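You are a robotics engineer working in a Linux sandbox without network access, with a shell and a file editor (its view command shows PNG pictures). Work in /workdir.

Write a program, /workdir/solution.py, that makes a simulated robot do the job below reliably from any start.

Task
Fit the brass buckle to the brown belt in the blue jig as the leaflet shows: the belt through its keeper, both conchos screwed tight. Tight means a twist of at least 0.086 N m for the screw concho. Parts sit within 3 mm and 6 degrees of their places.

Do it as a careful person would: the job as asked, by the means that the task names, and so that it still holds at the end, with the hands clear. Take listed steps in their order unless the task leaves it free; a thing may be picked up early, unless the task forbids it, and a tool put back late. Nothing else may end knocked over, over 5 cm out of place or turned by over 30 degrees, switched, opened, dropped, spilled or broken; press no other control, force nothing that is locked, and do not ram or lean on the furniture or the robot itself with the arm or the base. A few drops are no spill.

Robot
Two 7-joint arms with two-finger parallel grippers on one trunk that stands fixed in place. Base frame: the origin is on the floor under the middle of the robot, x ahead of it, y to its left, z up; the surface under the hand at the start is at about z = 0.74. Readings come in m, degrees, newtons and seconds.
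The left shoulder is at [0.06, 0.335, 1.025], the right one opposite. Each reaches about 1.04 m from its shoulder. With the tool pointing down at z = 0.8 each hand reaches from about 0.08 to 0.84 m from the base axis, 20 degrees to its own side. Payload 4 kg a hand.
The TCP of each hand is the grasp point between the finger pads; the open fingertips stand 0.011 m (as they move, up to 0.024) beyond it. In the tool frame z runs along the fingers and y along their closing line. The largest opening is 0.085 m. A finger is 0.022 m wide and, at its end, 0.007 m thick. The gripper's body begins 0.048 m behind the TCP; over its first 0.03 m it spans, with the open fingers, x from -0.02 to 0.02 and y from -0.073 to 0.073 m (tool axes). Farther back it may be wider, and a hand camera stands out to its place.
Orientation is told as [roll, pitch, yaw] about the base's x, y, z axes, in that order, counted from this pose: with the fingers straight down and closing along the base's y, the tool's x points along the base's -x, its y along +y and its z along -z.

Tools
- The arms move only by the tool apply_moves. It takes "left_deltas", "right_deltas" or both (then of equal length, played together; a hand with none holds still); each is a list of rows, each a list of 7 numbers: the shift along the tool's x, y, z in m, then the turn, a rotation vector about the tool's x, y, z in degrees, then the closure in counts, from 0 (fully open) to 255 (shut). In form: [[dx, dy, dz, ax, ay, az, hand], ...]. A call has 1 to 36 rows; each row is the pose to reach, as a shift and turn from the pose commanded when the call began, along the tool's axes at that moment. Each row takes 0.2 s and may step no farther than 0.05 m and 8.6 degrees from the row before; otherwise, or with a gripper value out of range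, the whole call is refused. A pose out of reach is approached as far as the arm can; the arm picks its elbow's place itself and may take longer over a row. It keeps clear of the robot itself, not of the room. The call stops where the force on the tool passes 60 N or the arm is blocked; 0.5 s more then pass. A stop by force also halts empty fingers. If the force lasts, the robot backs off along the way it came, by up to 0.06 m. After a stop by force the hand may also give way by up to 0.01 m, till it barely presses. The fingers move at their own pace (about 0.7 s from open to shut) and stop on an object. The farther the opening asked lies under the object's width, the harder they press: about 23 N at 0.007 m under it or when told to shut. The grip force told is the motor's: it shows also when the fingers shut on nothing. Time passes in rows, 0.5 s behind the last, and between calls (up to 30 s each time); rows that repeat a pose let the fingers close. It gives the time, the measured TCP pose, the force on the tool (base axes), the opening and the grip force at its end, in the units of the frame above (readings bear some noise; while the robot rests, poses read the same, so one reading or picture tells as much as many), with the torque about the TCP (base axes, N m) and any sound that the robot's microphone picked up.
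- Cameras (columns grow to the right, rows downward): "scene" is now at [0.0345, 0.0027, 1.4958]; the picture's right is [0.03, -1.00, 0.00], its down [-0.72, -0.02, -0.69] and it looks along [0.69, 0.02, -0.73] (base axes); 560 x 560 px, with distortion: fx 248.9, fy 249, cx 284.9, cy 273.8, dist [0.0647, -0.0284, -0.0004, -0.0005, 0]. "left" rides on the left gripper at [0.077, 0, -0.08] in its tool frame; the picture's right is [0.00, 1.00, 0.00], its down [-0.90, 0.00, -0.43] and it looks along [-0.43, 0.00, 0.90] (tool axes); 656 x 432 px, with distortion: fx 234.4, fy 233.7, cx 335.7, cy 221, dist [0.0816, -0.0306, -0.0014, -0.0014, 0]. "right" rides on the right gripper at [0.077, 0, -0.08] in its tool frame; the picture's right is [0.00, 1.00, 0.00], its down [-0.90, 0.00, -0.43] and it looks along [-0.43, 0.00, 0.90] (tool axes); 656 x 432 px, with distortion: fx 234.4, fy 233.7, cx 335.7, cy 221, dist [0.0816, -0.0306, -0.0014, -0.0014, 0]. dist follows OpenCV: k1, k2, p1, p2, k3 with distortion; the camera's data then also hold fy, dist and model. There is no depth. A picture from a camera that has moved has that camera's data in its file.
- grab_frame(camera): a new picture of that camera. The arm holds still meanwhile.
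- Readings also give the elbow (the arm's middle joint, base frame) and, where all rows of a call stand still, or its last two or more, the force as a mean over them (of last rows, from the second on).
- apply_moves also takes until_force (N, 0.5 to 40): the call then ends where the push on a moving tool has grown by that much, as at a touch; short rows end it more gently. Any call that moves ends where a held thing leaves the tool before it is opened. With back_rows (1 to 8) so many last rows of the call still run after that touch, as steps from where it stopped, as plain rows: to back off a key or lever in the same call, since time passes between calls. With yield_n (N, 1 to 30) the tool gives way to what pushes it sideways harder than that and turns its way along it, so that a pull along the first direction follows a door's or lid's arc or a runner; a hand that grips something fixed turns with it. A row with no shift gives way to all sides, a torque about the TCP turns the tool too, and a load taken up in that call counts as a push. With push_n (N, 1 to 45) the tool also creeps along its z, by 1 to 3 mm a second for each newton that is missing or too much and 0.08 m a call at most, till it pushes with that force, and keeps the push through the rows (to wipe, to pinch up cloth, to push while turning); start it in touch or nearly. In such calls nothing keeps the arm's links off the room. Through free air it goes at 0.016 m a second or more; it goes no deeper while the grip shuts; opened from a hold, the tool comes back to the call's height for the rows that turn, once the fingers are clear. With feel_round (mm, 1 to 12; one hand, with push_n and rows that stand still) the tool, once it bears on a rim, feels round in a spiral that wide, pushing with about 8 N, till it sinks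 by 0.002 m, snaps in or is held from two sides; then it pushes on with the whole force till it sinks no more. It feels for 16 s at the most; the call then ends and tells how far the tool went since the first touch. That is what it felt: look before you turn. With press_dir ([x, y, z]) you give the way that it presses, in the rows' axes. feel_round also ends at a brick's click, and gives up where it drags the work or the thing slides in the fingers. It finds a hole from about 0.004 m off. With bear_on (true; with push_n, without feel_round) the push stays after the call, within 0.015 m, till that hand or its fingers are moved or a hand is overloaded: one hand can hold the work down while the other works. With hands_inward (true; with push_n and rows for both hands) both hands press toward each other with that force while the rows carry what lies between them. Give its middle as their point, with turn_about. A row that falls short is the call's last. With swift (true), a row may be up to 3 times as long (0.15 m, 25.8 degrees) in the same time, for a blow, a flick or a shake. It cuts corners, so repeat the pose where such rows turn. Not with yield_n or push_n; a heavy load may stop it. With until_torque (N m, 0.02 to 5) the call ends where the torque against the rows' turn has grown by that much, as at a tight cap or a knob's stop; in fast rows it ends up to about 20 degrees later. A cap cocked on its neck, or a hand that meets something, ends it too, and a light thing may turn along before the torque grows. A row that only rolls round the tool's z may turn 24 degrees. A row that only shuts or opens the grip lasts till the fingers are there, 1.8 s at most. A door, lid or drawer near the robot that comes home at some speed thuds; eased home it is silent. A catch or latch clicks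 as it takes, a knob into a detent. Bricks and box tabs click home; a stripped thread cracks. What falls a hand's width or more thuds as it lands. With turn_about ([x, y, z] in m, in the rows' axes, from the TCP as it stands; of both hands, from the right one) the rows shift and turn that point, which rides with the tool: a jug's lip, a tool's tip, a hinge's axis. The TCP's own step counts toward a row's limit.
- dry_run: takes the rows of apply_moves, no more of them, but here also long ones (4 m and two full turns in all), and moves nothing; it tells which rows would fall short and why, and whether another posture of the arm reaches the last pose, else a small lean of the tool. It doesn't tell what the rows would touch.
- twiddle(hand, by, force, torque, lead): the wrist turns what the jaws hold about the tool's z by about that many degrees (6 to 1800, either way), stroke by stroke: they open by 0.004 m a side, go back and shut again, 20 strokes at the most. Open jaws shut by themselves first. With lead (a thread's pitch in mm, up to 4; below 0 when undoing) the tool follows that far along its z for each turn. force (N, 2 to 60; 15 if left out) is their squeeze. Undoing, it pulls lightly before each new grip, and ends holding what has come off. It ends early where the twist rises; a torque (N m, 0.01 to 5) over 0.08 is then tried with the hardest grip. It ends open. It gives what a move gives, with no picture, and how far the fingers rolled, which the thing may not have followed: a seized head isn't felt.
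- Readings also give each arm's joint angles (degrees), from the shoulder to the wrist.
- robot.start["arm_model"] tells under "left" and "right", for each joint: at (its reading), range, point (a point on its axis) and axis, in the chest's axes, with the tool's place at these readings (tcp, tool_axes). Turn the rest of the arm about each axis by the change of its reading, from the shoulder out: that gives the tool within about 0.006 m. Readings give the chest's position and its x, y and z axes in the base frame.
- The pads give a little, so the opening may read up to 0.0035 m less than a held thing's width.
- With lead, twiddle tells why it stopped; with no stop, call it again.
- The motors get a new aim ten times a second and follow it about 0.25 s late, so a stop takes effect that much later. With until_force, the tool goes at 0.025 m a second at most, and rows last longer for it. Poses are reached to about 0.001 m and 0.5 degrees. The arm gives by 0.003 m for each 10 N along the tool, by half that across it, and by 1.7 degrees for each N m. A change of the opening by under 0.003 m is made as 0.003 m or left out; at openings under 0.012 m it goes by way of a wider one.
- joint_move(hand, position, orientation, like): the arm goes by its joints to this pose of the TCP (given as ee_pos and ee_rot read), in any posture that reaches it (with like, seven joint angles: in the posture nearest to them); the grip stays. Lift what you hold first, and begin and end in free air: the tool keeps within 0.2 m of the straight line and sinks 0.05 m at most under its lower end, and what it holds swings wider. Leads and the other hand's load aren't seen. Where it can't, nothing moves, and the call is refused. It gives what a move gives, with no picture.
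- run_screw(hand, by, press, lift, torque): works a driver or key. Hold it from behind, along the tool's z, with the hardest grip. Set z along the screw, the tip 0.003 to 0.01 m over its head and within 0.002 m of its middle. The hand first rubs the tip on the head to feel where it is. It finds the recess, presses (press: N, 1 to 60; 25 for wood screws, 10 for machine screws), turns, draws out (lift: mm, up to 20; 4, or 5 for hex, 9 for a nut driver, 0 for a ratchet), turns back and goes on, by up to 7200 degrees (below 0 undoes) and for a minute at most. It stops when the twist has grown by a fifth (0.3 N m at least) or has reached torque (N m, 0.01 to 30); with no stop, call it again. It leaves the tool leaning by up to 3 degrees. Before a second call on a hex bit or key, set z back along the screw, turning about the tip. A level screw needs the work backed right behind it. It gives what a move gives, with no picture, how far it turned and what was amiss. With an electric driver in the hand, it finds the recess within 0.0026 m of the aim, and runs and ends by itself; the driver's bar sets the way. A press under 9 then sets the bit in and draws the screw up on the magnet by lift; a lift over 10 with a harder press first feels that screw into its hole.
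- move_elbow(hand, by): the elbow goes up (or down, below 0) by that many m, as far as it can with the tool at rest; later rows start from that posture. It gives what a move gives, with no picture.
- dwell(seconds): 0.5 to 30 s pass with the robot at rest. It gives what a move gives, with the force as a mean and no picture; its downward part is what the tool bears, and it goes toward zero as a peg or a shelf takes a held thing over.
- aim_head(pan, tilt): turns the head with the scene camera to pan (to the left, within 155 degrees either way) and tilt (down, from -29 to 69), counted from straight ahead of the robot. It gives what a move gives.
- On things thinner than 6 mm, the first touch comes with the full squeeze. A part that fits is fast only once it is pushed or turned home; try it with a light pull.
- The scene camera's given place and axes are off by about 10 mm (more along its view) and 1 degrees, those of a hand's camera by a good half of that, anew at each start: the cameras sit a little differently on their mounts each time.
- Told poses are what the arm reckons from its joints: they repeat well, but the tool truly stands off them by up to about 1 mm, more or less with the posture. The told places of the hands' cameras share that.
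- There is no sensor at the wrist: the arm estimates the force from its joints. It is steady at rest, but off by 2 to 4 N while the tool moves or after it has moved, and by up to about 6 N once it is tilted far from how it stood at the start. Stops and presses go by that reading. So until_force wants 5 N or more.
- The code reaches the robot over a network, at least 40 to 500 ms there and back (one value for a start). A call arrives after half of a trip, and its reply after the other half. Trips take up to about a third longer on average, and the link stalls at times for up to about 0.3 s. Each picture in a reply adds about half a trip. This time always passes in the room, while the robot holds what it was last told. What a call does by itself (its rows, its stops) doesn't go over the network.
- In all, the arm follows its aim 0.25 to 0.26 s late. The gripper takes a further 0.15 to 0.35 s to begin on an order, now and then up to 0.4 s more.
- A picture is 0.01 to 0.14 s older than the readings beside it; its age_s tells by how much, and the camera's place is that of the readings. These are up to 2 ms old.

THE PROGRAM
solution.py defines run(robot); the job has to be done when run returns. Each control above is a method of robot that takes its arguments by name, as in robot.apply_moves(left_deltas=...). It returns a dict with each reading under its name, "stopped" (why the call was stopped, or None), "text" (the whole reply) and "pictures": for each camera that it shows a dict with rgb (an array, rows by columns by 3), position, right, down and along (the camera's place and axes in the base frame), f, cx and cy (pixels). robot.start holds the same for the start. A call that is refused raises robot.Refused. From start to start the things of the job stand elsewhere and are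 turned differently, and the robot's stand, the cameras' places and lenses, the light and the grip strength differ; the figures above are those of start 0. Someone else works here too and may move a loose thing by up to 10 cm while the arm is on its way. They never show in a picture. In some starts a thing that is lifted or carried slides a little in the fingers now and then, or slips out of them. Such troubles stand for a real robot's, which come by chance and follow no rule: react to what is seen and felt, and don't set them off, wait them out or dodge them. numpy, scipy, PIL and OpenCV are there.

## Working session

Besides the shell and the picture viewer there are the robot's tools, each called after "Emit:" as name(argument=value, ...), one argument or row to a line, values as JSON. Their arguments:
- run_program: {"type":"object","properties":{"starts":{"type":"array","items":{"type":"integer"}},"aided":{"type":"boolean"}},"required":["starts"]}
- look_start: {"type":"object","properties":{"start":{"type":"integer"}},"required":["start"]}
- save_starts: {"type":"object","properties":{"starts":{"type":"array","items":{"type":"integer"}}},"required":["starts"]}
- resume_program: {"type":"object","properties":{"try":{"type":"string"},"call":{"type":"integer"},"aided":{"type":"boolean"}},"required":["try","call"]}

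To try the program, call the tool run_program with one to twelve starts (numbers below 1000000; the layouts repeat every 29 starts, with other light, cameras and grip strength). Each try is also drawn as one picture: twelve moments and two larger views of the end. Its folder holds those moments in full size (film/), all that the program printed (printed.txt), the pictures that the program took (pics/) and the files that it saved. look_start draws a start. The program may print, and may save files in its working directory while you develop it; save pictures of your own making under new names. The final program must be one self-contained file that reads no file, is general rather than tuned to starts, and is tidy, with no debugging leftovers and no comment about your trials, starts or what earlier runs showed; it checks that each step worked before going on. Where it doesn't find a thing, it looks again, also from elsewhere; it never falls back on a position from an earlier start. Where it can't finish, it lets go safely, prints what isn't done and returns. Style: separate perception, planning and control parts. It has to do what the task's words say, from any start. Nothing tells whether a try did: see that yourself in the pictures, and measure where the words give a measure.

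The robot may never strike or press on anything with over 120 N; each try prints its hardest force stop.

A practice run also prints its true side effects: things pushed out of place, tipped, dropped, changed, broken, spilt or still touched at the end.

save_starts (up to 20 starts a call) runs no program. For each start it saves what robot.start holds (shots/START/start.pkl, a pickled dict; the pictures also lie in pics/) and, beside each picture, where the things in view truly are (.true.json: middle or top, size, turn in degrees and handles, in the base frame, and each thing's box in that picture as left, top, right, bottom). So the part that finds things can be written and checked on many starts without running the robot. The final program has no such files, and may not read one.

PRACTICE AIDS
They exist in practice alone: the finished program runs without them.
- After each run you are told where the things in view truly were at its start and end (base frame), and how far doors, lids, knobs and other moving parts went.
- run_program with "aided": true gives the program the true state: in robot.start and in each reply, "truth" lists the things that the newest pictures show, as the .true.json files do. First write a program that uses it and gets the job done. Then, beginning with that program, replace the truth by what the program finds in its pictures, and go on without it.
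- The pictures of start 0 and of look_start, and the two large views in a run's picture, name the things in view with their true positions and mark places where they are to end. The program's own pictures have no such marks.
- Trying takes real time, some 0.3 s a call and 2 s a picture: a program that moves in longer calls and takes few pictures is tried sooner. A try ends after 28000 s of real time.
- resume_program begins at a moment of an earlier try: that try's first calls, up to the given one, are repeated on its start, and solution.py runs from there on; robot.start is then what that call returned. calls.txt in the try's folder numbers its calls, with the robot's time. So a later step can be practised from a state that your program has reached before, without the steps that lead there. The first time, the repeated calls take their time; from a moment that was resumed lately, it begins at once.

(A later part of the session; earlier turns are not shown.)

```bash
cd /workdir && cat src/f_plan.py src/g_arm.py
```

```text
# ============================================================== planning: reach and paths

SIDES = {"left": 1, "right": -1}
UPPER_ARM, FOREARM, HAND = 0.42, 0.3145, 0.3095
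REACH = 0.725               # from the shoulder to the wrist, with the elbow still a little bent
CLEAR_HEIGHT = 105 * MM     # over all that stands on the table


def shoulder(side):
    return np.array([0.06, 0.33 * SIDES[side], 1.025])


def bearing(side, point):
    """The direction in which a point lies from a shoulder."""
    x, y, _ = point - shoulder(side)
    return np.degrees(np.arctan2(y, x))


def pointing(facing, pitch):
    """The tool with its fingers down and its camera facing a direction, the fingers pitched towards that side."""
    return turn("z", facing) @ turn("y", -pitch) @ turn("x", 180)


def stretch(side, tool):
    return apply(tool, (0, 0, -HAND)) - shoulder(side)


def wrist_angles(side, tool):
    """The wrist's bend and roll with the elbow up; without roll the camera faces away from the shoulder."""
    span = stretch(side, tool)
    length, along = np.linalg.norm(span), unit(span)
    slope = np.arccos(np.clip((FOREARM ** 2 + length ** 2 - UPPER_ARM ** 2) / (2 * FOREARM * length), -1, 1))
    forearm = (np.cos(slope) * along + np.sin(slope) * unit(along * along[2] - (0, 0, 1))) @ tool[:3, :3]
    return np.degrees([np.arccos(forearm[2]), np.arctan2(forearm[1], forearm[0])])


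def strain(side, tool):
    """0 for an easy pose, more near the arm's limits, inf beyond them."""
    bend, roll = wrist_angles(side, tool)
    spare = np.array([(REACH - 4 * MM - np.linalg.norm(stretch(side, tool))) / 0.03,
                      (112 - bend) / 10, (bend - 10) / 15, (160 - abs(roll)) / 25])
    return np.inf if spare.min() < 0 else np.maximum(1 - spare, 0).sum()


def within_reach(side, tool):
    """The pose itself, or the nearest at its height that the arm reaches."""
    span = stretch(side, tool)
    share = np.sqrt(REACH ** 2 - span[2] ** 2) / np.linalg.norm(span[:2])
    return shift(*span[:2] * min(share - 1, 0)) @ tool


def viewpoint(side, spot, facing, pitch=20):
    """A pose from which the hand's camera has a spot in full view."""
    return within_reach(side, pose(spot) @ pointing(facing, pitch) @ shift(-0.045, 0, -0.135))


def line(start, goal, stride, swing=7.0, about=0.0):
    """Poses to a goal, a stride and a swing apart at most; the tool spins the way that is nearest to about."""
    flip = turn("x", 180)
    first, last = (Rotation.from_matrix((end @ flip)[:3, :3]).as_euler("ZYX", degrees=True) for end in (start, goal))
    change = wrap(last - first - (about, 0, 0)) + (about, 0, 0)
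    span = goal[:3, 3] - start[:3, 3]
    count = max(1, int(np.ceil(max(np.linalg.norm(span) / stride, np.linalg.norm(change) / swing))))
    return [pose(start[:3, 3] + share * span,
                 Rotation.from_euler("ZYX", first + share * change, degrees=True).as_matrix()) @ flip
            for share in np.arange(1, count + 1) / count]


def hand_bodies(tool, opening, load=None):
    """The gripper, its camera, and the load (a body in the tool's frame) if it holds one."""
    bodies = [Body(hand_shape(round(opening / MM)), tool), Body(CAMERA, tool)]
    return bodies + ([Body(load.shape, tool @ load.pose)] if load else [])


def raised(tool, height, opening, load=None):
    """The pose, lifted if need be till the hand and its load are at a height over the table."""
    lowest = min(body.corners[:, 2].min() for body in hand_bodies(tool, opening, load))
    return shift(z=max(TABLE + height - lowest, 0.0)) @ tool


def gap(first, second):
    """A lower bound of the distance between two bodies; below 0 where they overlap."""
    apart = np.linalg.norm(first.middle - second.middle) - first.shape.radius - second.shape.radius
    if apart > 0.02:
        return apart
    gaps = [0.02]
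    for solid, other in ((first, second), (second, first)):
        points = apply(inverse(solid.pose), other.points)
        points = points[(np.abs(points - solid.shape.middle) < np.ptp(solid.shape.corners, axis=0) / 2 + 0.02).all(1)]
        gaps += [(points @ prism.normals.T - prism.offsets).max(1).min(initial=1.0) for prism in solid.shape.prisms]
    return min(gaps)


@dataclass
class Surroundings:
    """What the hand must not run into."""
    bodies: list
    clutter: Clutter

    def gap(self, moving):
        return min((gap(first, second) for first in moving for second in self.bodies), default=1.0)

    def room(self, moving):
        points = np.vstack([body.points for body in moving])
        return self.clutter.room(points[points[:, 2] < TABLE + 85 * MM])


def route(side, start, roll, goal, opening, load, surroundings):
    """Poses up, across and down to a goal.  A load travels as low as is clear, so that it cannot fall far."""
    about = wrist_angles(side, goal)[1] - roll
    stride = 0.022 if load else 0.04
    for height in (40 * MM, 75 * MM, CLEAR_HEIGHT) if load else (CLEAR_HEIGHT,):
        first, last = (within_reach(side, raised(end, height, opening, load)) for end in (start, goal))
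        across = [within_reach(side, raised(tool, height, opening, load))
                  for tool in line(first, last, stride, 6.5, about)]
        hands = (hand_bodies(tool, opening, load) for tool in across)
        if not load or all(surroundings.room(hand) > 10 * MM and surroundings.gap(hand) > 8 * MM for hand in hands):
            break
    return line(start, first, 0.02) + [first] + across + [last] + line(last, goal, 0.015)


# ============================================================== planning: grips and transfers

@dataclass(eq=False)
class Grip:
    """The tool's pose in a part's frame, the width between the pads there, and how awkward that hold is."""
    tool: np.ndarray
    width: float
    cost: float

    @property
    def opening(self):
        return self.width + 18 * MM


def grips(centre, floor, width, facing, pitches, cost=0.0):
    """Holds round a point of a part's x axis, the pads' lowest corners at a floor (all mm); the first is best."""
    holds = []
    for pitch in pitches:
        lean = np.sin(np.radians(pitch))
        tips = shift(centre * MM, 0, (floor + 11 * abs(lean)) * MM) @ turn("z", facing) @ shift(14 * lean * MM)
        tool = tips @ pointing(0, pitch) @ shift(z=-tip_length(width * MM))
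        holds.append(Grip(tool, width * MM, cost + abs(pitch - pitches[0]) / 20))
    return holds


@dataclass(eq=False)
class Part:
    """A loose part: the turn after which it looks the same, its holds, its way into the jig (jig's frame),
    and how far (mm) it may be seen off its place there."""
    name: str
    shape: Shape
    period: int
    grips: list
    track: list
    play: tuple

    def is_home(self, local):
        corners = self.shape.prisms[0].corners
        homes = (self.track[-1] @ turn("z", angle) for angle in range(0, 360, self.period))
        return any((np.abs(apply(local, corners) - apply(home, corners)) < np.array(self.play) * MM).all()
                   for home in homes)


def belt_at(tip, height, slope=0.0):
    """The belt in the jig's frame with its tip at a place and height (mm) and its coil raised by a slope."""
    return shift(tip * MM, 0, height * MM) @ turn("y", -slope) @ inverse(pose(BELT_TIP))


PITCHES = (12, 20, 28, 36, 44, 0, -12)
THE_BUCKLE = Part("buckle", BUCKLE, 360, grips(-36, 1, 46, 0, PITCHES) + grips(-36, 1, 46, 180, PITCHES, 0.6),
                  [shift(-51.4 * MM, 0, 20 * MM)], (1.5, 1.7, 2.5))
THE_KEEPER = Part("keeper", KEEPER, 180, grips(0, 7.6, 38.6, 0, PITCHES) + grips(0, 6.5, 12, 90, PITCHES[:4], 1.8),
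                  [shift(38.4 * MM, 0, 21 * MM)], (1.9, 2.5, 2.5))
THE_BELT = Part("belt", BELT, 360, grips(68, 17.7, 32, 180, (40, 33, 47)),
                [belt_at(56, 26.3, 4), belt_at(23, 25.6, 2), belt_at(-1, 25.3, 0.6), belt_at(-58, 24.6),
                 belt_at(-70, 24)], (2.5, 3.5, 2.8))
PARTS = (THE_BUCKLE, THE_KEEPER, THE_BELT)


def effort(side, tool, width, surroundings):
    """How hard it is to hold a part of some width, and to let go of it, with the tool at a pose; inf if it cannot be done."""
    cost = max(strain(side, tool), strain(side, shift(z=20 * MM) @ tool))
    if cost == np.inf:
        return cost
    hand = hand_bodies(tool, width) + hand_bodies(tool, width + 8 * MM)[:1]
    if surroundings.gap(hand) < 0.3 * MM:
        return np.inf
    return cost + (1.5 if surroundings.room(hand) < 10 * MM else 0.0)


@dataclass
class Transfer:
    """Which arm takes a part how, with the part's pose turned to suit the grip, and where it puts it.

    A goal of None is the part's place in the jig; any other is a stop on the table to change the hold."""
    cost: float
    side: str
    grip: Grip
    start: np.ndarray
    goal: np.ndarray = None


def holds_at(part, poses, surroundings, choices):
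    """The effort for those of the choices (side, grip) that can hold a part at each of some poses."""
    efforts = {(side, grip): max(effort(side, where @ grip.tool, grip.width, surroundings) for where in poses)
               for side, grip in choices}
    return {choice: cost for choice, cost in efforts.items() if cost < np.inf}


def free_spots(shape, jig, surroundings):
    """Poses at which a part can be set down on the table, those in easy reach of both arms first."""
    spots = grid(np.arange(0.45, 0.72, 0.03), np.arange(-0.2, 0.45, 0.03)).reshape(-1, 2)
    for spot in sorted(spots, key=lambda spot: np.linalg.norm(spot - (0.57, jig[1, 3] / 2 + 0.08))):
        for angle in (0, 180, 45, -45, 135, -135, 90, -90):
            body = Body(shape, shift(*spot, TABLE) @ turn("z", heading(jig) + angle))
            if surroundings.room([body]) > 30 * MM and surroundings.gap([body]) >= 0.02:
                yield body.pose


def plan_transfer(part, start, jig, surroundings, penalties):
    """The best way to bring a part into the jig, by a stop on the table if no one hold does; None if there is none."""
    choices = list(product(SIDES, part.grips))
    placing = holds_at(part, [jig @ where for where in part.track], surroundings, choices)
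    picks = [Transfer(cost + grip.cost + penalties.get((side, grip), 0), side, grip, turned)
             for turned in (start @ turn("z", angle) for angle in range(0, 360, part.period))
             for (side, grip), cost in holds_at(part, [turned], surroundings, choices).items()]
    direct = [Transfer(pick.cost + placing[pick.side, pick.grip], pick.side, pick.grip, pick.start)
              for pick in picks if (pick.side, pick.grip) in placing]
    if direct or not (picks and placing):
        return min(direct, key=lambda transfer: transfer.cost, default=None)
    picks.sort(key=lambda pick: pick.cost)
    for spot in free_spots(part.shape, jig, surroundings):
        if any(effort(side, spot @ grip.tool, grip.width, surroundings) < 0.5 for side, grip in placing):
            for pick in picks[:3]:
                if effort(pick.side, spot @ pick.grip.tool, pick.grip.width, surroundings) < 0.5:
                    return Transfer(pick.cost, pick.side, pick.grip, pick.start, spot)
    return None


@dataclass
class Screwing:
    """Which arm takes a concho how, and the directions between which the hand swings to turn it."""
    cost: float
    side: str
    grip: Grip
    pick: float
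    first: float
    last: float


CONCHO_GRIPS = grips(0, 1.2, 22, 0, (10, 14, 18, 22, 26, 30))
STROKES = (120, 110, 100, 90, 80, 70)


def plan_screwing(concho, hole, surroundings):
    """The easiest way to take the concho at one point and turn it at another; None if there is none."""
    plans = []
    for side, (grip, stroke) in product(SIDES, zip(CONCHO_GRIPS, STROKES)):
        def effort_at(point, facing):
            return effort(side, pose(point) @ turn("z", facing) @ grip.tool, grip.width, surroundings)

        picking, pick = min((effort_at(concho, facing) + abs(aside) / 200, facing)
                            for aside in (0, 30, -30, 60, -60) for facing in [bearing(side, concho) + aside])
        for aside in (0, 15, -15) if picking < np.inf else ():
            first = bearing(side, hole) + aside + stroke / 2
            turning = max(effort_at(hole, first - share * stroke) for share in (0, 0.5, 1))
            plans.append(Screwing(picking + turning + grip.cost + abs(aside) / 100, side, grip, pick,
                                  first, first - stroke))
    return min((plan for plan in plans if plan.cost < np.inf), key=lambda plan: plan.cost, default=None)


# ============================================================== control: the arms

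FULL_OPENING = 85 * MM
SHUT = 0.0
MOST_ROWS = 36
PARK_POSTURE = [-35, 15, 0, 95, 0, 68, 0]      # with the elbow up and the shoulder far from its ends


class Trouble(Exception):
    """A step did not work."""


class Link:
    """The robot's calls, and its newest readings."""

    def __init__(self, robot):
        self.robot, self.readings = robot, dict(robot.start)

    def call(self, name, **arguments):
        try:
            reply = getattr(self.robot, name)(**arguments)
        except self.robot.Refused as refusal:
            raise Trouble(f"{name} was refused: {refusal}") from refusal
        self.readings.update(reply)
        return reply

    def picture(self, camera):
        return View(self.call("grab_frame", camera=camera)["pictures"][camera])


class Arm:
    """One arm with its gripper and camera."""

    def __init__(self, link, side):
        self.link, self.side = link, side
        self.aim = self.pose            # the commanded pose, from which rows are counted
        self.jaw = self.opening         # the commanded opening
        self.load = None                # the held body, in the tool's frame
        self.mount = np.eye(4)          # the camera's true pose, seen from its told one

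    def _reading(self, name):
        return self.link.readings[f"{self.side}_{name}"]

    @property
    def pose(self):
        rotation = Rotation.from_euler("xyz", self._reading("ee_rot"), degrees=True).as_matrix()
        return pose(self._reading("ee_pos"), rotation) @ turn("y", 180)

    @property
    def opening(self):
        return max(self._reading("opening"), 0.0)

    @property
    def roll(self):
        return -SIDES[self.side] * self._reading("joint angles")[6]

    def look(self):
        view = self.link.picture(self.side)
        view.pose = view.told @ self.mount
        view.screens = hand_bodies(self.pose, self.opening)[:1]
        return view

    def play(self, poses, jaws=None, **options):
        """Goes through poses, each with its opening; tells whether a touch that was asked for ended it."""
        steps = list(zip(poses, jaws or [self.jaw] * len(poses)))
        for first in range(0, len(steps), MOST_ROWS):
            rows = []
            for goal, self.jaw in steps[first:first + MOST_ROWS]:
                twist = to_twist(inverse(self.aim) @ goal)
                closure = np.clip(round(255 * (1 - self.jaw / FULL_OPENING)), 0, 255)
                rows.append([*twist[:3].tolist(), *np.degrees(twist[3:]).tolist(), int(closure)])
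            stopped = self.link.call("apply_moves", **{f"{self.side}_deltas": rows}, **options)["stopped"]
            distance, angle = offset(goal, self.pose)
            if not stopped and distance < 5 * MM and angle < 3:
                # The commanded pose is not told, so the reckoning of it is drawn towards the readings.
                self.aim = goal if options else goal @ from_twist(0.6 * to_twist(inverse(goal) @ self.pose))
                continue
            self.aim = self.pose
            if stopped and "as much as was asked" in stopped:
                return True
            raise Trouble(f"the {self.side} arm did not get there: {stopped or 'it fell short'}")
        return False

    def move(self, goal, stride=6 * MM):
        self.play(line(self.aim, goal, stride, 3.0) + [goal])

    def rise(self, height):
        self.move(within_reach(self.side, shift(z=height) @ self.aim))

    def travel(self, goal, surroundings):
        self.play(route(self.side, self.aim, self.roll, goal, self.opening, self.load, surroundings) + [goal])

    def feel(self, goal, force, beyond=0.0, stride=1 * MM):
        """Moves to a goal, or somewhat beyond it, till it meets something; gives how far short of the goal it got.

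        The force reading jumps now and then, so an early touch counts only when it comes twice at one place."""
        way = unit(goal[:3, 3] - self.aim[:3, 3])
        end, short = pose(beyond * way) @ goal, np.inf
        while True:
            touched = self.play(line(self.aim, end, stride, 1.0) + [end], until_force=force)
            before, short = short, (goal[:3, 3] - self.pose[:3, 3]) @ way
            if not touched or short < 0.8 * MM or before - short < 0.7 * MM:
                break
        lag = (self.aim[:3, 3] - self.pose[:3, 3]) @ way
        if lag > 1.5 * MM:
            self.move(pose(-lag * way) @ self.aim)
        return short

    def set_jaw(self, opening):
        if abs(opening - self.jaw) > 2 * MM:
            self.play([self.aim], [opening])

    def holds(self, width):
        return self.jaw == SHUT and -4 * MM < self.opening - width < 2.5 * MM

    def let_go(self, spare=9 * MM):
        self.load = None
        self.set_jaw(min(self.opening + spare, FULL_OPENING))

    def park(self, surroundings):
        """Moves out to its own side, away from the other arm and from the head camera's view of the work."""
        goal = shift(0.40, 0.56 * SIDES[self.side], 1.0) @ pointing(35 * SIDES[self.side], 0)
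        if offset(self.pose, goal)[0] > 0.02:
            self.travel(goal, surroundings)
        if abs(self._reading("joint angles")[2]) > 70:
            self.link.call("joint_move", hand=self.side, position=goal[:3, 3].tolist(),
                           orientation=self._reading("ee_rot"), like=PARK_POSTURE)
            self.aim = self.pose

    def twiddle(self, by, torque):
        """Turns what stands between the open fingers a little; tells whether that took this torque."""
        reply = self.link.call("twiddle", hand=self.side, by=by, force=25, torque=torque, lead=THREAD / MM)
        self.aim, self.jaw = self.pose, self.opening
        return "rose to the torque" in reply["text"]
```

```bash
cd /workdir && cat src/h_job.py; cat dbg.py mk.py
```

```text
# ============================================================== the job

THREAD = 0.8 * MM           # a concho's way in for each turn
BED = 24 * MM               # the height in the jig at which the belt slides
SEAT = 28 * MM              # the belt's top in the jig, on which a concho's head comes to bear
RUN = 3 * MM                # a concho's way from where its thread catches to its seat
TWIST = 0.12                # N m, with a margin over the 0.086 that counts as tight
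CONCHOS = ("first concho", "second concho")
MOST_TROUBLES = 14


class Job:
    """Knows where things were last seen and works through the leaflet's steps."""

    def __init__(self, robot):
        self.link = Link(robot)
        self.arms = {side: Arm(self.link, side) for side in SIDES}
        self.arm = self.arms["left"]    # the one at work; the other is parked
        self.world = {}                 # bodies by name
        self.clutter = None
        self.penalties = {}             # for holds that have failed
        self.held = None                # the name of what the hand holds,
        self.hold = None                # its pose in the hand when it was gripped or last slid,
        self.origin = None              # and the pose from which it was taken
        self.tight = set()
        self.in_doubt = False

    # ---------------------------------------------------------- what is known

    @property
    def jig(self):
        return self.world["jig"].pose

    def others(self, *names):
        return [body for name, body in self.world.items() if name not in names]

    def around(self, *names):
        return Surroundings(self.others(*names), self.clutter)

    def in_place(self, part):
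        return part.name in self.world and part.is_home(inverse(self.jig) @ self.world[part.name].pose)

    def threaded(self, belt):
        """Whether the belt, at this pose, has its tip in the keeper or beyond."""
        local = inverse(self.jig) @ belt
        x, y, z = apply(local, BELT_TIP) / MM
        return -75 < x < 48 and abs(y) < 6 and 20 < z < 32 and abs(heading(local)) < 12

    def missing(self):
        return ([f"the {part.name} is not in its place" for part in PARTS if not self.in_place(part)]
                + [f"the {name} is not screwed tight" for name in CONCHOS if name not in self.tight])

    def hole(self, name):
        """The point on the belt's top under which a concho's thread lies."""
        index = CONCHOS.index(name)
        spots = [apply(self.world[part].pose, (holes[index] * MM, 0, 0))
                 for part, holes in (("buckle", TANG_HOLES), ("belt", BELT_HOLES))]
        return np.r_[np.average(spots, axis=0, weights=(2, 1))[:2], self.jig[2, 3] + SEAT]

    # ---------------------------------------------------------- looking

    def use(self, side):
        if self.arm.side != side:
            self.arm.park(self.around())
            self.arm = self.arms[side]
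        return self.arm

    def view_of(self, spot, aside=0.0, side=None):
        """A picture of a spot, taken by the nearer hand from a direction that lies aside of its shoulder's."""
        arm = self.use(side or min(SIDES, key=lambda side: np.linalg.norm(spot - shoulder(side))))
        arm.set_jaw(max(arm.jaw, 60 * MM))
        arm.travel(viewpoint(arm.side, spot, bearing(arm.side, spot) + aside), self.around())
        return arm.look()

    def overview(self, pan=5):
        for arm in self.arms.values():
            arm.park(self.around())
        self.link.call("aim_head", pan=pan, tilt=48)
        return self.link.picture("scene")

    def survey(self):
        """Finds the jig, measures both hand cameras against it, and then finds the rest."""
        for pan in (5, 25, -20):
            view = self.overview(pan)
            found = search(view, JIG, [shift(z=TABLE)], 180, on_table)
            if found and found[0][0] > 0.4:
                break
        else:
            raise Trouble("the blue jig was not found")
        self.world = {"jig": Body(JIG, found[0][1])}
        for side in ("right", "left"):
            self.calibrate(side)
        self.take_stock(view)

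    def calibrate(self, side):
        arm, sightings = self.use(side), []
        for aside in (0, 60, 115, -60, -115):
            view = self.view_of(apply(self.jig, (0, 0, 0.02)), aside, side)
            found = confirmed(view, self.world["jig"], [], UNMEASURED, self.jig, 8 * MM) if sightings else None
            found = found or find_jig(view, on_table)
            if found:
                sightings.append((view, found))
                arm.mount, jig, error = solve_mount(sightings, found.pose, 0.02)
                self.world["jig"] = Body(JIG, jig)
        if len(sightings) < 3 or error > 1.5:
            raise Trouble(f"the {side} camera could not be measured against the jig")

    def take_stock(self, view):
        """Takes the rough places of things from a picture of the head camera, set right by the jig in it."""
        seen = search(view, JIG, [shift(z=TABLE)], 180, on_table, self.on_jig())
        if seen and seen[0][0] > 0.3:
            view.pose = pose(self.jig[:3, 3] - seen[0][1][:3, 3]) @ view.pose
        wanted = [("belt", BELT, 360, 0.55), ("holder", HOLDER, 180, 0.3), ("buckle", BUCKLE, 360, 0.35),
                  ("keeper", KEEPER, 180, 0.4)]
        for name, shape, period, least in wanted:
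            if name not in self.world:
                area = near(self.jig[:3, 3], 0.33 if name == "holder" else 0.6)
                found = search(view, shape, [shift(z=TABLE)], period, area, self.others())
                if found and found[0][0] > least:
                    self.world[name] = Body(shape, found[0][1])
        self.clutter = Clutter(view, self.others())

    def on_jig(self):
        return [body for body in self.others("jig")
                if body.pose[2, 3] > TABLE + 10 * MM and near(self.jig[:3, 3], 0.17)(body.middle)]

    def sight(self, name, shape, period, view):
        """Looks for a thing in a hand camera's picture, round where it was last seen, and notes where it is."""
        area = near(self.world[name].middle, 0.17) if name in self.world else near(self.jig[:3, 3], 0.6)
        found = find_loose(view, shape, period, area, self.others(name))
        if found is not None:
            self.world[name] = Body(shape, found)
        return found is not None

    def hunt(self, name, shape, period):
        """Finds a thing: where it was last seen, where the head camera shows it, or else from all over the table."""
        for aside in (0, 70) if name in self.world else ():
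            if self.sight(name, shape, period, self.view_of(self.world[name].middle, aside)):
                return
        self.world.pop(name, None)
        self.take_stock(self.overview())
        spots = [self.world.pop(name).middle] if name in self.world else []
        spots += [apply(self.jig, (x, y, 0)) for x in (-0.35, -0.12, 0.12, 0.3) for y in (-0.17, 0.02)]
        if not any(self.sight(name, shape, period, self.view_of(spot)) for spot in spots):
            raise Trouble(f"the {name} was not found")

    def check_jig(self, view):
        """Measures the jig afresh, with the arm as it stands, and moves what lies in it along."""
        load = hand_bodies(self.arm.pose, self.arm.opening, self.arm.load)[2:]
        found = confirmed(view, self.world["jig"], self.others("jig") + load, STEADY, self.jig, 2 * MM, least=0.45)
        if not found:
            raise Trouble("the jig is not where it should be in the picture")
        change = found.pose @ inverse(self.jig)
        for body in [self.world["jig"], *self.on_jig()]:
            body.pose = change @ body.pose

    def check_part(self, part, view):
        """Measures a part that should lie in the jig and tells whether it does; if not, it has to be found anew."""
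        body, home = self.world[part.name], self.jig @ part.track[-1]
        level = shift(*body.pose[:2, 3], home[2, 3]) @ turn("z", heading(body.pose))
        found = confirmed(view, Body(part.shape, level), self.others(part.name), NESTED)
        body.pose = found.pose if found else shift(z=5 * MM) @ level
        return self.in_place(part)

    def check_load(self):
        """A picture in which the held thing was measured in the hand."""
        arm, view = self.arm, self.arm.look()
        found = find_held(view, arm.load.shape, arm.pose, self.hold, self.others())
        if found is None or arm.opening < 5 * MM:
            raise Trouble(f"the {self.held} is not between the fingers as it should be")
        arm.load.pose = inverse(arm.pose) @ found
        distance, angle = offset(self.hold, arm.load.pose)
        if distance > 2 * MM or angle > 1.5:
            self.hold = arm.load.pose
        return view

    # ---------------------------------------------------------- handling

    def take(self, name, grip):
        """Lowers the open fingers round a thing and shuts them."""
        arm, body = self.arm, self.world[name]
        grasp = body.pose @ grip.tool
        if arm.feel(grasp, 8, stride=3 * MM) > 1.5 * MM:
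            raise Trouble(f"the fingers met something on the way to the {name}")
        arm.set_jaw(SHUT)
        if not arm.holds(grip.width):
            raise Trouble(f"the fingers did not shut on the {name}")
        # The pads centre and align the thing, but along their faces it stays where it was.
        missed = from_twist(to_twist(inverse(arm.pose) @ grasp) * (1, 0, 1, 0, 1, 0))
        self.held, self.hold, self.origin = name, missed @ inverse(grip.tool), self.world.pop(name).pose
        arm.load = Body(body.shape, self.hold)

    def plan(self, part):
        transfer = plan_transfer(part, self.world[part.name].pose, self.jig, self.around(part.name), self.penalties)
        if transfer is None:
            raise Trouble(f"the {part.name} cannot be reached where it lies")
        return transfer

    def pick(self, part):
        """Takes a part that was just found, after a look from nearby; gives the transfer that the hold is for."""
        name = part.name
        for _ in range(3):
            transfer = self.plan(part)
            arm, grip, body = self.use(transfer.side), transfer.grip, Body(part.shape, transfer.start)
            arm.set_jaw(grip.opening)
            low = raised(body.pose @ grip.tool, body.corners[:, 2].max() - TABLE + 20 * MM, grip.opening)
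            arm.travel(within_reach(arm.side, low), self.around())
            found = confirmed(arm.look(), body, self.others(name), FLAT if tilt(body.pose) < 0.7 else LOOSE)
            if found:
                break
            self.hunt(name, part.shape, part.period)
        else:
            raise Trouble(f"the {name} is not found where it was seen")
        self.world[name] = Body(part.shape, settled(found.pose))
        self.penalties[arm.side, grip] = self.penalties.get((arm.side, grip), 0) + 0.3
        grasp = self.world[name].pose @ grip.tool
        arm.move(within_reach(arm.side, shift(z=arm.aim[2, 3] - grasp[2, 3]) @ grasp))
        self.take(name, grip)
        return transfer

    def carry(self, goal):
        """Lifts the held thing, makes sure of its place in the hand, and brings it to a pose."""
        self.arm.move(shift(z=18 * MM) @ self.arm.aim, 4 * MM)
        self.check_load()
        self.arm.travel(within_reach(self.arm.side, goal @ inverse(self.arm.load.pose)), self.around())

    def line_up(self, goal):
        """Brings the held thing to a pose in the jig's frame, measuring both in one picture till they agree."""
        arm = self.arm
        for _ in range(4):
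            self.check_jig(self.check_load())
            now, wanted = arm.pose @ arm.load.pose, self.jig @ goal
            corners = arm.load.shape.corners
            miss = np.linalg.norm(apply(now, corners) - apply(wanted, corners), axis=1).max()
            tool = wanted @ inverse(now) @ arm.aim
            if offset(tool, within_reach(arm.side, tool))[0] > 3 * MM:
                raise Trouble(f"the {self.held} has turned too far in the fingers")
            if miss > 0.5 * MM:
                arm.move(tool)
            if miss < 2 * MM:
                return
        raise Trouble(f"the {self.held} could not be lined up")

    def touch_down(self, height):
        """Lowers the held thing till it rests; gives how far its origin then lies over the height expected."""
        way = (self.arm.pose @ self.arm.load.pose)[2, 3] - height
        return self.arm.feel(shift(z=-way) @ self.arm.aim, 6, beyond=4.5 * MM)

    def sink(self, height, slips):
        """Lowers the held thing to a height; where it lands on a rim, it is tried again at slips (mm) beside."""
        above = self.arm.aim
        for slip in [None, *slips]:
            if slip is not None:
                self.arm.move(pose(self.jig[:3, :2] @ slip * MM) @ above)
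            if -3 * MM < self.touch_down(self.jig[2, 3] + height) < 1.6 * MM:
                return
        raise Trouble(f"the {self.held} did not go down into its place")

    def release(self):
        arm, name = self.arm, self.held
        self.world[name], self.held = Body(arm.load.shape, arm.pose @ arm.load.pose), None
        arm.let_go()

    def set_down(self, goal):
        self.carry(shift(z=15 * MM) @ goal)
        self.check_load()
        self.arm.move(within_reach(self.arm.side, shift(z=8 * MM) @ goal @ inverse(self.arm.load.pose)))
        self.touch_down(goal[2, 3])
        self.release()

    def fetch(self, part):
        """Gets a part into a hold in which it can be put into the jig; False if it turns out to lie there already."""
        for _ in range(3):
            self.hunt(part.name, part.shape, part.period)
            if self.in_place(part):
                return False
            transfer = self.pick(part)
            if transfer.goal is None:
                return True
            self.set_down(transfer.goal)
        raise Trouble(f"no hold was found in which the {part.name} reaches the jig")

    def inspect(self, part):
        """Lets go of a part in the jig, draws the hand back, and makes sure that the parts lie right."""
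        self.release()
        self.arm.rise(35 * MM)
        view = self.arm.look()
        self.check_jig(view)
        if not self.check_part(part, view):
            raise Trouble(f"the {part.name} does not lie right in the jig")

    # ---------------------------------------------------------- the leaflet's steps

    def lay_buckle(self):
        nest = THE_BUCKLE.track[-1]
        if self.fetch(THE_BUCKLE):
            self.carry(self.jig @ shift(z=22 * MM) @ nest)
            self.line_up(shift(z=9 * MM) @ nest)
            self.sink(nest[2, 3], [(-1.2, 0), (1.2, 0), (0, 1.2), (0, -1.2)])
            self.line_up(shift(z=0.5 * MM) @ nest)
            self.inspect(THE_BUCKLE)

    def lay_keeper(self):
        """Lays the keeper into its slot, which is so shallow that its rim is felt first."""
        slot = THE_KEEPER.track[-1]
        if self.fetch(THE_KEEPER):
< truncated lines 309-320 >
...  self.inspect(THE_KEEPER)

    def slide_belt(self, way):
        arm = self.arm
        if arm.feel(self.jig @ way @ inverse(arm.load.pose), 8, stride=3 * MM) > 2 * MM:
            raise Trouble("the belt caught on its way")

    def thread_belt(self):
        """Slides the belt through the keeper till its tip meets the buckle's heel."""
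        entry, *ways, home = THE_BELT.track
        self.find_conchos()
        if not self.fetch(THE_BELT):
            return
        arm = self.arm
        if not self.threaded(self.origin):
            self.carry(self.jig @ shift(z=16 * MM) @ entry)
            self.line_up(entry)
        for way in ways:
            if way[0, 3] < (inverse(self.jig) @ arm.pose @ arm.load.pose)[0, 3]:
                self.slide_belt(way)
                self.line_up(way)
        arm.feel(self.jig @ home @ inverse(arm.load.pose), 6, beyond=4.5 * MM)
        self.inspect(THE_BELT)

    def find_conchos(self):
        if any(name in self.world for name in CONCHOS):
            return
        self.hunt("holder", HOLDER, 180)
        holder, view = self.world["holder"].pose, self.arm.look()
        seats = sorted((holder @ shift(side * 26 * MM, 0, 16 * MM) for side in (1, -1)),
                       key=lambda seat: offset(seat, self.jig)[0])
        for name, seat in zip(CONCHOS, seats):
            found = confirmed(view, Body(CONCHO, seat), self.others(), (1.5, 1.5, 0.3, 0.1, 0.1, 0.1), least=0.4)
            if found:
                self.world[name] = Body(CONCHO, found.pose)

    def screw_in(self, name):
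        """Takes a concho from the holder, sets it into its hole and turns it tight."""
        self.find_conchos()
        if name not in self.world:
            raise Trouble(f"the {name} was not found")
        concho = self.world[name]
        plan = plan_screwing(concho.pose[:3, 3], self.hole(name), self.around(name))
        if plan is None:
            raise Trouble(f"the {name} cannot be reached")
        arm, grip = self.use(plan.side), plan.grip
        concho.pose = pose(concho.pose[:3, 3]) @ turn("z", plan.pick)
        arm.set_jaw(grip.opening)
        arm.travel(shift(z=22 * MM) @ concho.pose @ grip.tool, self.around())
        view = arm.look()
        holder = confirmed(view, self.world["holder"], self.others("holder"), (2, 2, 1.5, 0.2, 0.2, 1))
        if holder:
            concho.pose = pose(holder.pose[:3, 3] - self.world["holder"].pose[:3, 3]) @ concho.pose
            self.world["holder"].pose = holder.pose
        found = confirmed(view, concho, self.others(name), (2, 2, 0.2, 0.1, 0.1, 0.1), least=0.4)
        if not found:
            raise Trouble(f"the {name} is no longer where it was seen")
        concho.pose = found.pose
        arm.move(shift(z=15 * MM) @ concho.pose @ grip.tool)
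        self.take(name, grip)

        seat = inverse(self.jig) @ pose(self.hole(name)) @ turn("z", plan.first)
        self.carry(self.jig @ shift(z=22 * MM) @ seat)
        self.line_up(shift(z=10 * MM) @ seat)
        self.sink(SEAT + RUN, [*circle(1.3, sides=6), *circle(2.6, sides=8)])
        self.release()
        self.turn_tight(name, plan)

    def turn_tight(self, name, plan):
        """Swings the leaning hand round the concho's axis, stroke by stroke, till the wrist feels it tight."""
        arm, axis = self.arm, self.hole(name)[:2]
        spare, stroke = arm.jaw, plan.first - plan.last

        def hand(facing, turned):
            height = self.hole(name)[2] + max(RUN - THREAD * turned / 360, 0.0)
            return shift(*axis, height) @ turn("z", facing) @ plan.grip.tool

        turned, due = 0.0, 360 * RUN / THREAD + 30
        for _ in range(3):
            while turned < due:
                shares = np.linspace(0, 1, int(np.ceil(stroke / 7.5)) + 1)
                forth = [hand(plan.first - share * stroke, turned + share * stroke) for share in shares]
                turned += stroke
                back = [hand(plan.first - share * stroke, turned) for share in shares[::-1]]
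                arm.play(forth + back, [SHUT] * len(forth) + [spare] * len(back))
            arm.move(hand(plan.first - stroke / 2 + 10, turned))
            tight = arm.twiddle(20, TWIST)
            arm.move(hand(plan.first, turned))
            if tight:
                break
            due += 400
        else:
            raise Trouble(f"the {name} does not get tight")
        self.world[name].pose = pose(self.hole(name))
        arm.rise(25 * MM)
        self.tight.add(name)

    # ---------------------------------------------------------- after a step that did not work

    def put_aside(self):
        """Puts the held thing down: a concho where it came from, any other on a free spot of the table."""
        arm = self.arm
        if self.held in CONCHOS:
            return self.set_down(self.origin)
        if self.held == THE_BELT.name and self.threaded(arm.pose @ arm.load.pose):
            for way in THE_BELT.track[::-1]:
                if way[0, 3] > (inverse(self.jig) @ arm.pose @ arm.load.pose)[0, 3]:
                    self.slide_belt(way)
        for spot in free_spots(arm.load.shape, self.jig, self.around()):
            if effort(arm.side, spot @ inverse(arm.load.pose), arm.opening, self.around()) < 0.5:
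                return self.set_down(spot)
        raise Trouble(f"there is no room to put the {self.held} down")

    def free_hand(self):
        """Leaves the hand empty and clear of things."""
        arm = self.arm
        for way_out in (self.put_aside, partial(self.touch_down, TABLE)):
            if self.held and arm.opening > 5 * MM:
                try:
                    way_out()
                except Trouble as trouble:
                    print(trouble)
        if self.held:
            self.release()
        elif arm.jaw == SHUT:
            arm.let_go()
        arm.rise(30 * MM)

    def review(self):
        """Frees the hand and looks whether what was done still holds."""
        self.free_hand()
        if self.clutter is not None:
            view = self.view_of(apply(self.jig, (-0.03, 0, 0.02)))
            self.check_jig(view)
            for part in () if self.tight else filter(self.in_place, PARTS):
                self.check_part(part, view)
        self.in_doubt = False

    # ---------------------------------------------------------- the whole

    def next_step(self):
        steps = [(self.in_doubt, self.review),
                 (self.clutter is None, self.survey),
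                 (not self.in_place(THE_BUCKLE), self.lay_buckle),
                 (not self.in_place(THE_KEEPER), self.lay_keeper),
                 (not self.in_place(THE_BELT), self.thread_belt),
                 *((name not in self.tight, partial(self.screw_in, name)) for name in CONCHOS)]
        return next((step for due, step in steps if due), None)

    def run(self):
        troubles = 0
        while troubles < MOST_TROUBLES and (step := self.next_step()):
            try:
                step()
            except Trouble as trouble:
                print(trouble)
                troubles, self.in_doubt = troubles + 1, True
        for step in (self.free_hand, *(partial(arm.park, self.around()) for arm in self.arms.values())):
            try:
                step()
            except Trouble as trouble:
                print(trouble)
        print("Not done: " + "; ".join(self.missing()) if self.missing() else "The job is done.")


def run(robot):
    Job(robot).run()


# ---- development layer
import pickle, sys, traceback, time
np.set_printoptions(suppress=True, linewidth=200)
_D = dict(n=0, pic=0, job=None)
_LOG = open('log.txt', 'w'); _print = print
def print(*a, **k):
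    _print(*a, **k, file=_LOG, flush=True)
    s = ' '.join(map(str, a))
    if s.startswith(('!!!', 'Not done', 'The job', 'Traceback', '>>')): _print(s[:130] if s.startswith('!!!') else s)
_TN = {id(BUCKLE): 'brass buckle', id(KEEPER): 'belt keeper', id(BELT): 'drilled belt strap', id(CONCHO): 'screw concho'}
_SN = {id(BUCKLE): 'buckle', id(KEEPER): 'keeper', id(BELT): 'belt', id(CONCHO): 'concho', id(JIG): 'jig', id(HOLDER): 'holder'}
def _p(P): return f"{(P[:3,3]*1000).round(1).tolist()} h{heading(P):.1f} t{tilt(P):.1f}"
def _who():
    names = [f.name for f in traceback.extract_stack()[:-2] if hasattr(Job, f.name) or hasattr(Arm, f.name)]
    return '.'.join(n for n in names if n not in ('run', 'play', '__init__'))
_call = Link.call
def _logged(self, name, **a):
    r = _call(self, name, **a); _D['n'] += 1
    if name == 'grab_frame':
        _D['last'] = r; return r
    side = a.get('hand') or ('left' if 'left_deltas' in a else 'right')
    g = lambda k: r.get(f'{side}_{k}')
    extra = [l for l in r['text'].split('\n') if l and not l.startswith(('left_', 'right_', 'chest', 'head', 'clock', 'left joints', 'right joints'))]
    extra = [e.replace("the force on the tool changed by as much as was asked; the commanded pose now lies on the row's line, as far along as the tool got", 'force') for e in extra]
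    print(f"#{_D['n']} {r['clock']:.0f}s {side[0]} {_who()} {(np.array(g('ee_pos'))*1000).round(1).tolist()} {g('ee_rot')} j{[round(x) for x in g('joint angles')]} F{g('ft_force')} o{g('opening')*1000:.1f}/{g('gripper_force'):.0f}", *extra)
    return r
Link.call = _logged
def _keep(view, cam, tool=None, opening=None):
    _D['pic'] += 1; view.n = _D['n']; job = _D['job']
    pic = dict(_D['last']['pictures'][cam])
    pickle.dump(dict(pic=pic, pose=view.pose, tool=tool, opening=opening, truth=_D['last'].get('truth'), world={k: b.pose for k, b in job.world.items()},
                     load=None if job.arm.load is None else job.arm.load.pose), open(f"v{_D['n']:03d}.pkl", 'wb'))
    state = dict(world={k: (_SN[id(b.shape)], b.pose) for k, b in job.world.items()}, mounts={s: a.mount for s, a in job.arms.items()})
    print(f"#{_D['n']} LOOK {cam} {_who()}")
_look = Arm.look
def _look2(self):
    v = _look(self); _keep(v, self.side, self.pose, self.opening); return v
Arm.look = _look2
_over = Job.overview
def _over2(self, *a, **k):
    v = _over(self, *a, **k); _keep(v, 'scene'); return v
Job.overview = _over2
def _truth(shape, P):
    ts = [t for t in (_D.get('last') or {}).get('truth', []) or [] if t['name'] == _TN.get(id(shape))]
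    if not ts: return ''
    t = min(ts, key=lambda t: np.linalg.norm(np.array(t['centre'][:2]) - P[:2, 3]))
    return f" | true {t['centre'][:2]} z{t['foot_top_z'][0]} h{t['yaw']} t{t.get('tilt')}"
_confirmed = confirmed
def confirmed(view, body, others, spread, *a, **k):
    least = k.pop('least', None)
    r = _confirmed(view, body, others, spread, *a, **({} if least is None else dict(least=least)), **k)
    f = r or fit(view, body, others, spread, *a[:2], **k)
    d, ang = offset(body.pose, f.pose)
    print(f"     {'fit ' if r else 'FAIL'} {_SN[id(body.shape)]} m{f.match:.2f} c{filling(view, Body(body.shape, f.pose), others):.2f} {_p(f.pose)} moved {d*1000:.1f}/{ang:.1f}{_truth(body.shape, f.pose)}")
    return r
_held = find_held
def find_held(view, shape, tool, in_hand, others):
    r = _held(view, shape, tool, in_hand, others); P = tool @ in_hand if r is None else r
    pads = tool @ shift(z=15 * MM); f = fit(view, Body(shape, tool @ in_hand), others, PINCHED, pads)
    print(f"     {'FAIL' if r is None else 'held'} {_SN[id(shape)]} m{f.match:.2f}{'' if r is None or np.allclose(r, f.pose) else ' SLID'} {_p(P)} d{(to_twist(inverse(pads) @ P @ inverse(tool @ in_hand) @ pads) * [1e3, 1e3, 1e3, 57.3, 57.3, 57.3])[[0, 2, 4]].round(1).tolist()}{_truth(shape, P)}")
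    return r
_feel = Arm.feel
def _feel2(self, *a, **k):
    r = _feel(self, *a, **k); print(f"     short {r*1000:.1f}"); return r
Arm.feel = _feel2
_tinit = Trouble.__init__
def _tinit2(self, m): _tinit(self, m); print(f"!!! TROUBLE at {_D['n']}: {m}")
Trouble.__init__ = _tinit2
_search = search
def search(view, shape, *a, **k):
    r = _search(view, shape, *a, **k)
    print('     search', _SN[id(shape)], *[f'{s:.2f} {_p(P)};' for s, P in r[:2]]); return r
_solve = solve_mount
def solve_mount(*a):
    r = _solve(*a); print('     mount', (to_twist(r[0]) * [1e3, 1e3, 1e3, 57.3, 57.3, 57.3]).round(2), _p(r[1]), round(r[2], 2)); return r
_plan = plan_transfer
def plan_transfer(part, *a):
    t = _plan(part, *a)
    print('     plan', part.name, t and (t.side, round(np.degrees(np.arcsin(t.grip.tool[2, 0]))), round(heading(t.grip.tool)), round(float(t.cost), 2), None if t.goal is None else _p(t.goal))); return t
_plans = plan_screwing
def plan_screwing(*a):
    t = _plans(*a)
    print('     plan concho', t and (t.side, round(np.degrees(np.arcsin(t.grip.tool[2, 0]))), round(t.pick), round(t.first), round(t.last), round(float(t.cost), 2))); return t
_next = Job.next_step
def _next2(self):
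    pickle.dump(dict(world={k: (_SN[id(b.shape)], b.pose) for k, b in self.world.items()}, mounts={s: a.mount for s, a in self.arms.items()}, side=self.arm.side,
                     tight=self.tight, doubt=self.in_doubt, held=self.held, origin=self.origin, hold=self.hold, load=self.arm.load and (_SN[id(self.arm.load.shape)], self.arm.load.pose), jaw=self.arm.jaw, clutter=None if self.clutter is None else self.clutter.distances.astype(np.float16)), open(f"state{_D['n']:03d}.pkl", 'wb'))
    print(f"=== STEP after call {_D['n']}; missing: {len(self.missing()) if self.world else '-'}")
    return _next(self)
Job.next_step = _next2
RESUME = None
def run(robot):
    if 'left_joint angles' not in robot.start: robot.start.update(robot.dwell(seconds=0.5))
    job = _D['job'] = Job(robot)
    if RESUME:
        s = pickle.loads(RESUME); shapes = dict(buckle=BUCKLE, keeper=KEEPER, belt=BELT, concho=CONCHO, jig=JIG, holder=HOLDER)
        job.world = {k: Body(shapes[n], from_twist(to_twist(P))) for k, (n, P) in s['world'].items()}
        for side, m in s['mounts'].items(): job.arms[side].mount = m
        job.arm = job.arms[s['side']]; job.tight = s['tight']; _D['n'] = s['n']
        job.in_doubt, job.held, job.origin = s.get('doubt', False), s.get('held'), s.get('origin'); job.arm.jaw = s.get('jaw', job.arm.jaw)
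        job.hold = s.get('hold')
        if s.get('load'): job.arm.load = Body(shapes[s['load'][0]], s['load'][1])
        job.clutter = Clutter.__new__(Clutter); job.clutter.distances = s['clutter'].astype(float)
    try:
        job.run()
    except Exception:
        print(traceback.format_exc()[-900:])
"mk.py final | dev [runs/X call]"
import sys,glob,pickle,zlib
src=''.join(open(f).read() for f in sorted(glob.glob('/workdir/src/[a-y]_*.py')))
if sys.argv[1]!='final':
    d=open('/workdir/dbg.py').read()
    if len(sys.argv)>3:
        s=pickle.load(open(f'/workdir/{sys.argv[2]}/state{int(sys.argv[3]):03d}.pkl','rb')); s['n']=int(sys.argv[3])
        d=d.replace("RESUME = None","import zlib\nRESUME = zlib.decompress(%r)"%zlib.compress(pickle.dumps(s)))
    src+=d
    if sys.argv[1]=='exp': src+=open('/workdir/exp.py').read()
open('/workdir/solution.py','w').write(src); compile(src,'solution.py','exec')
```

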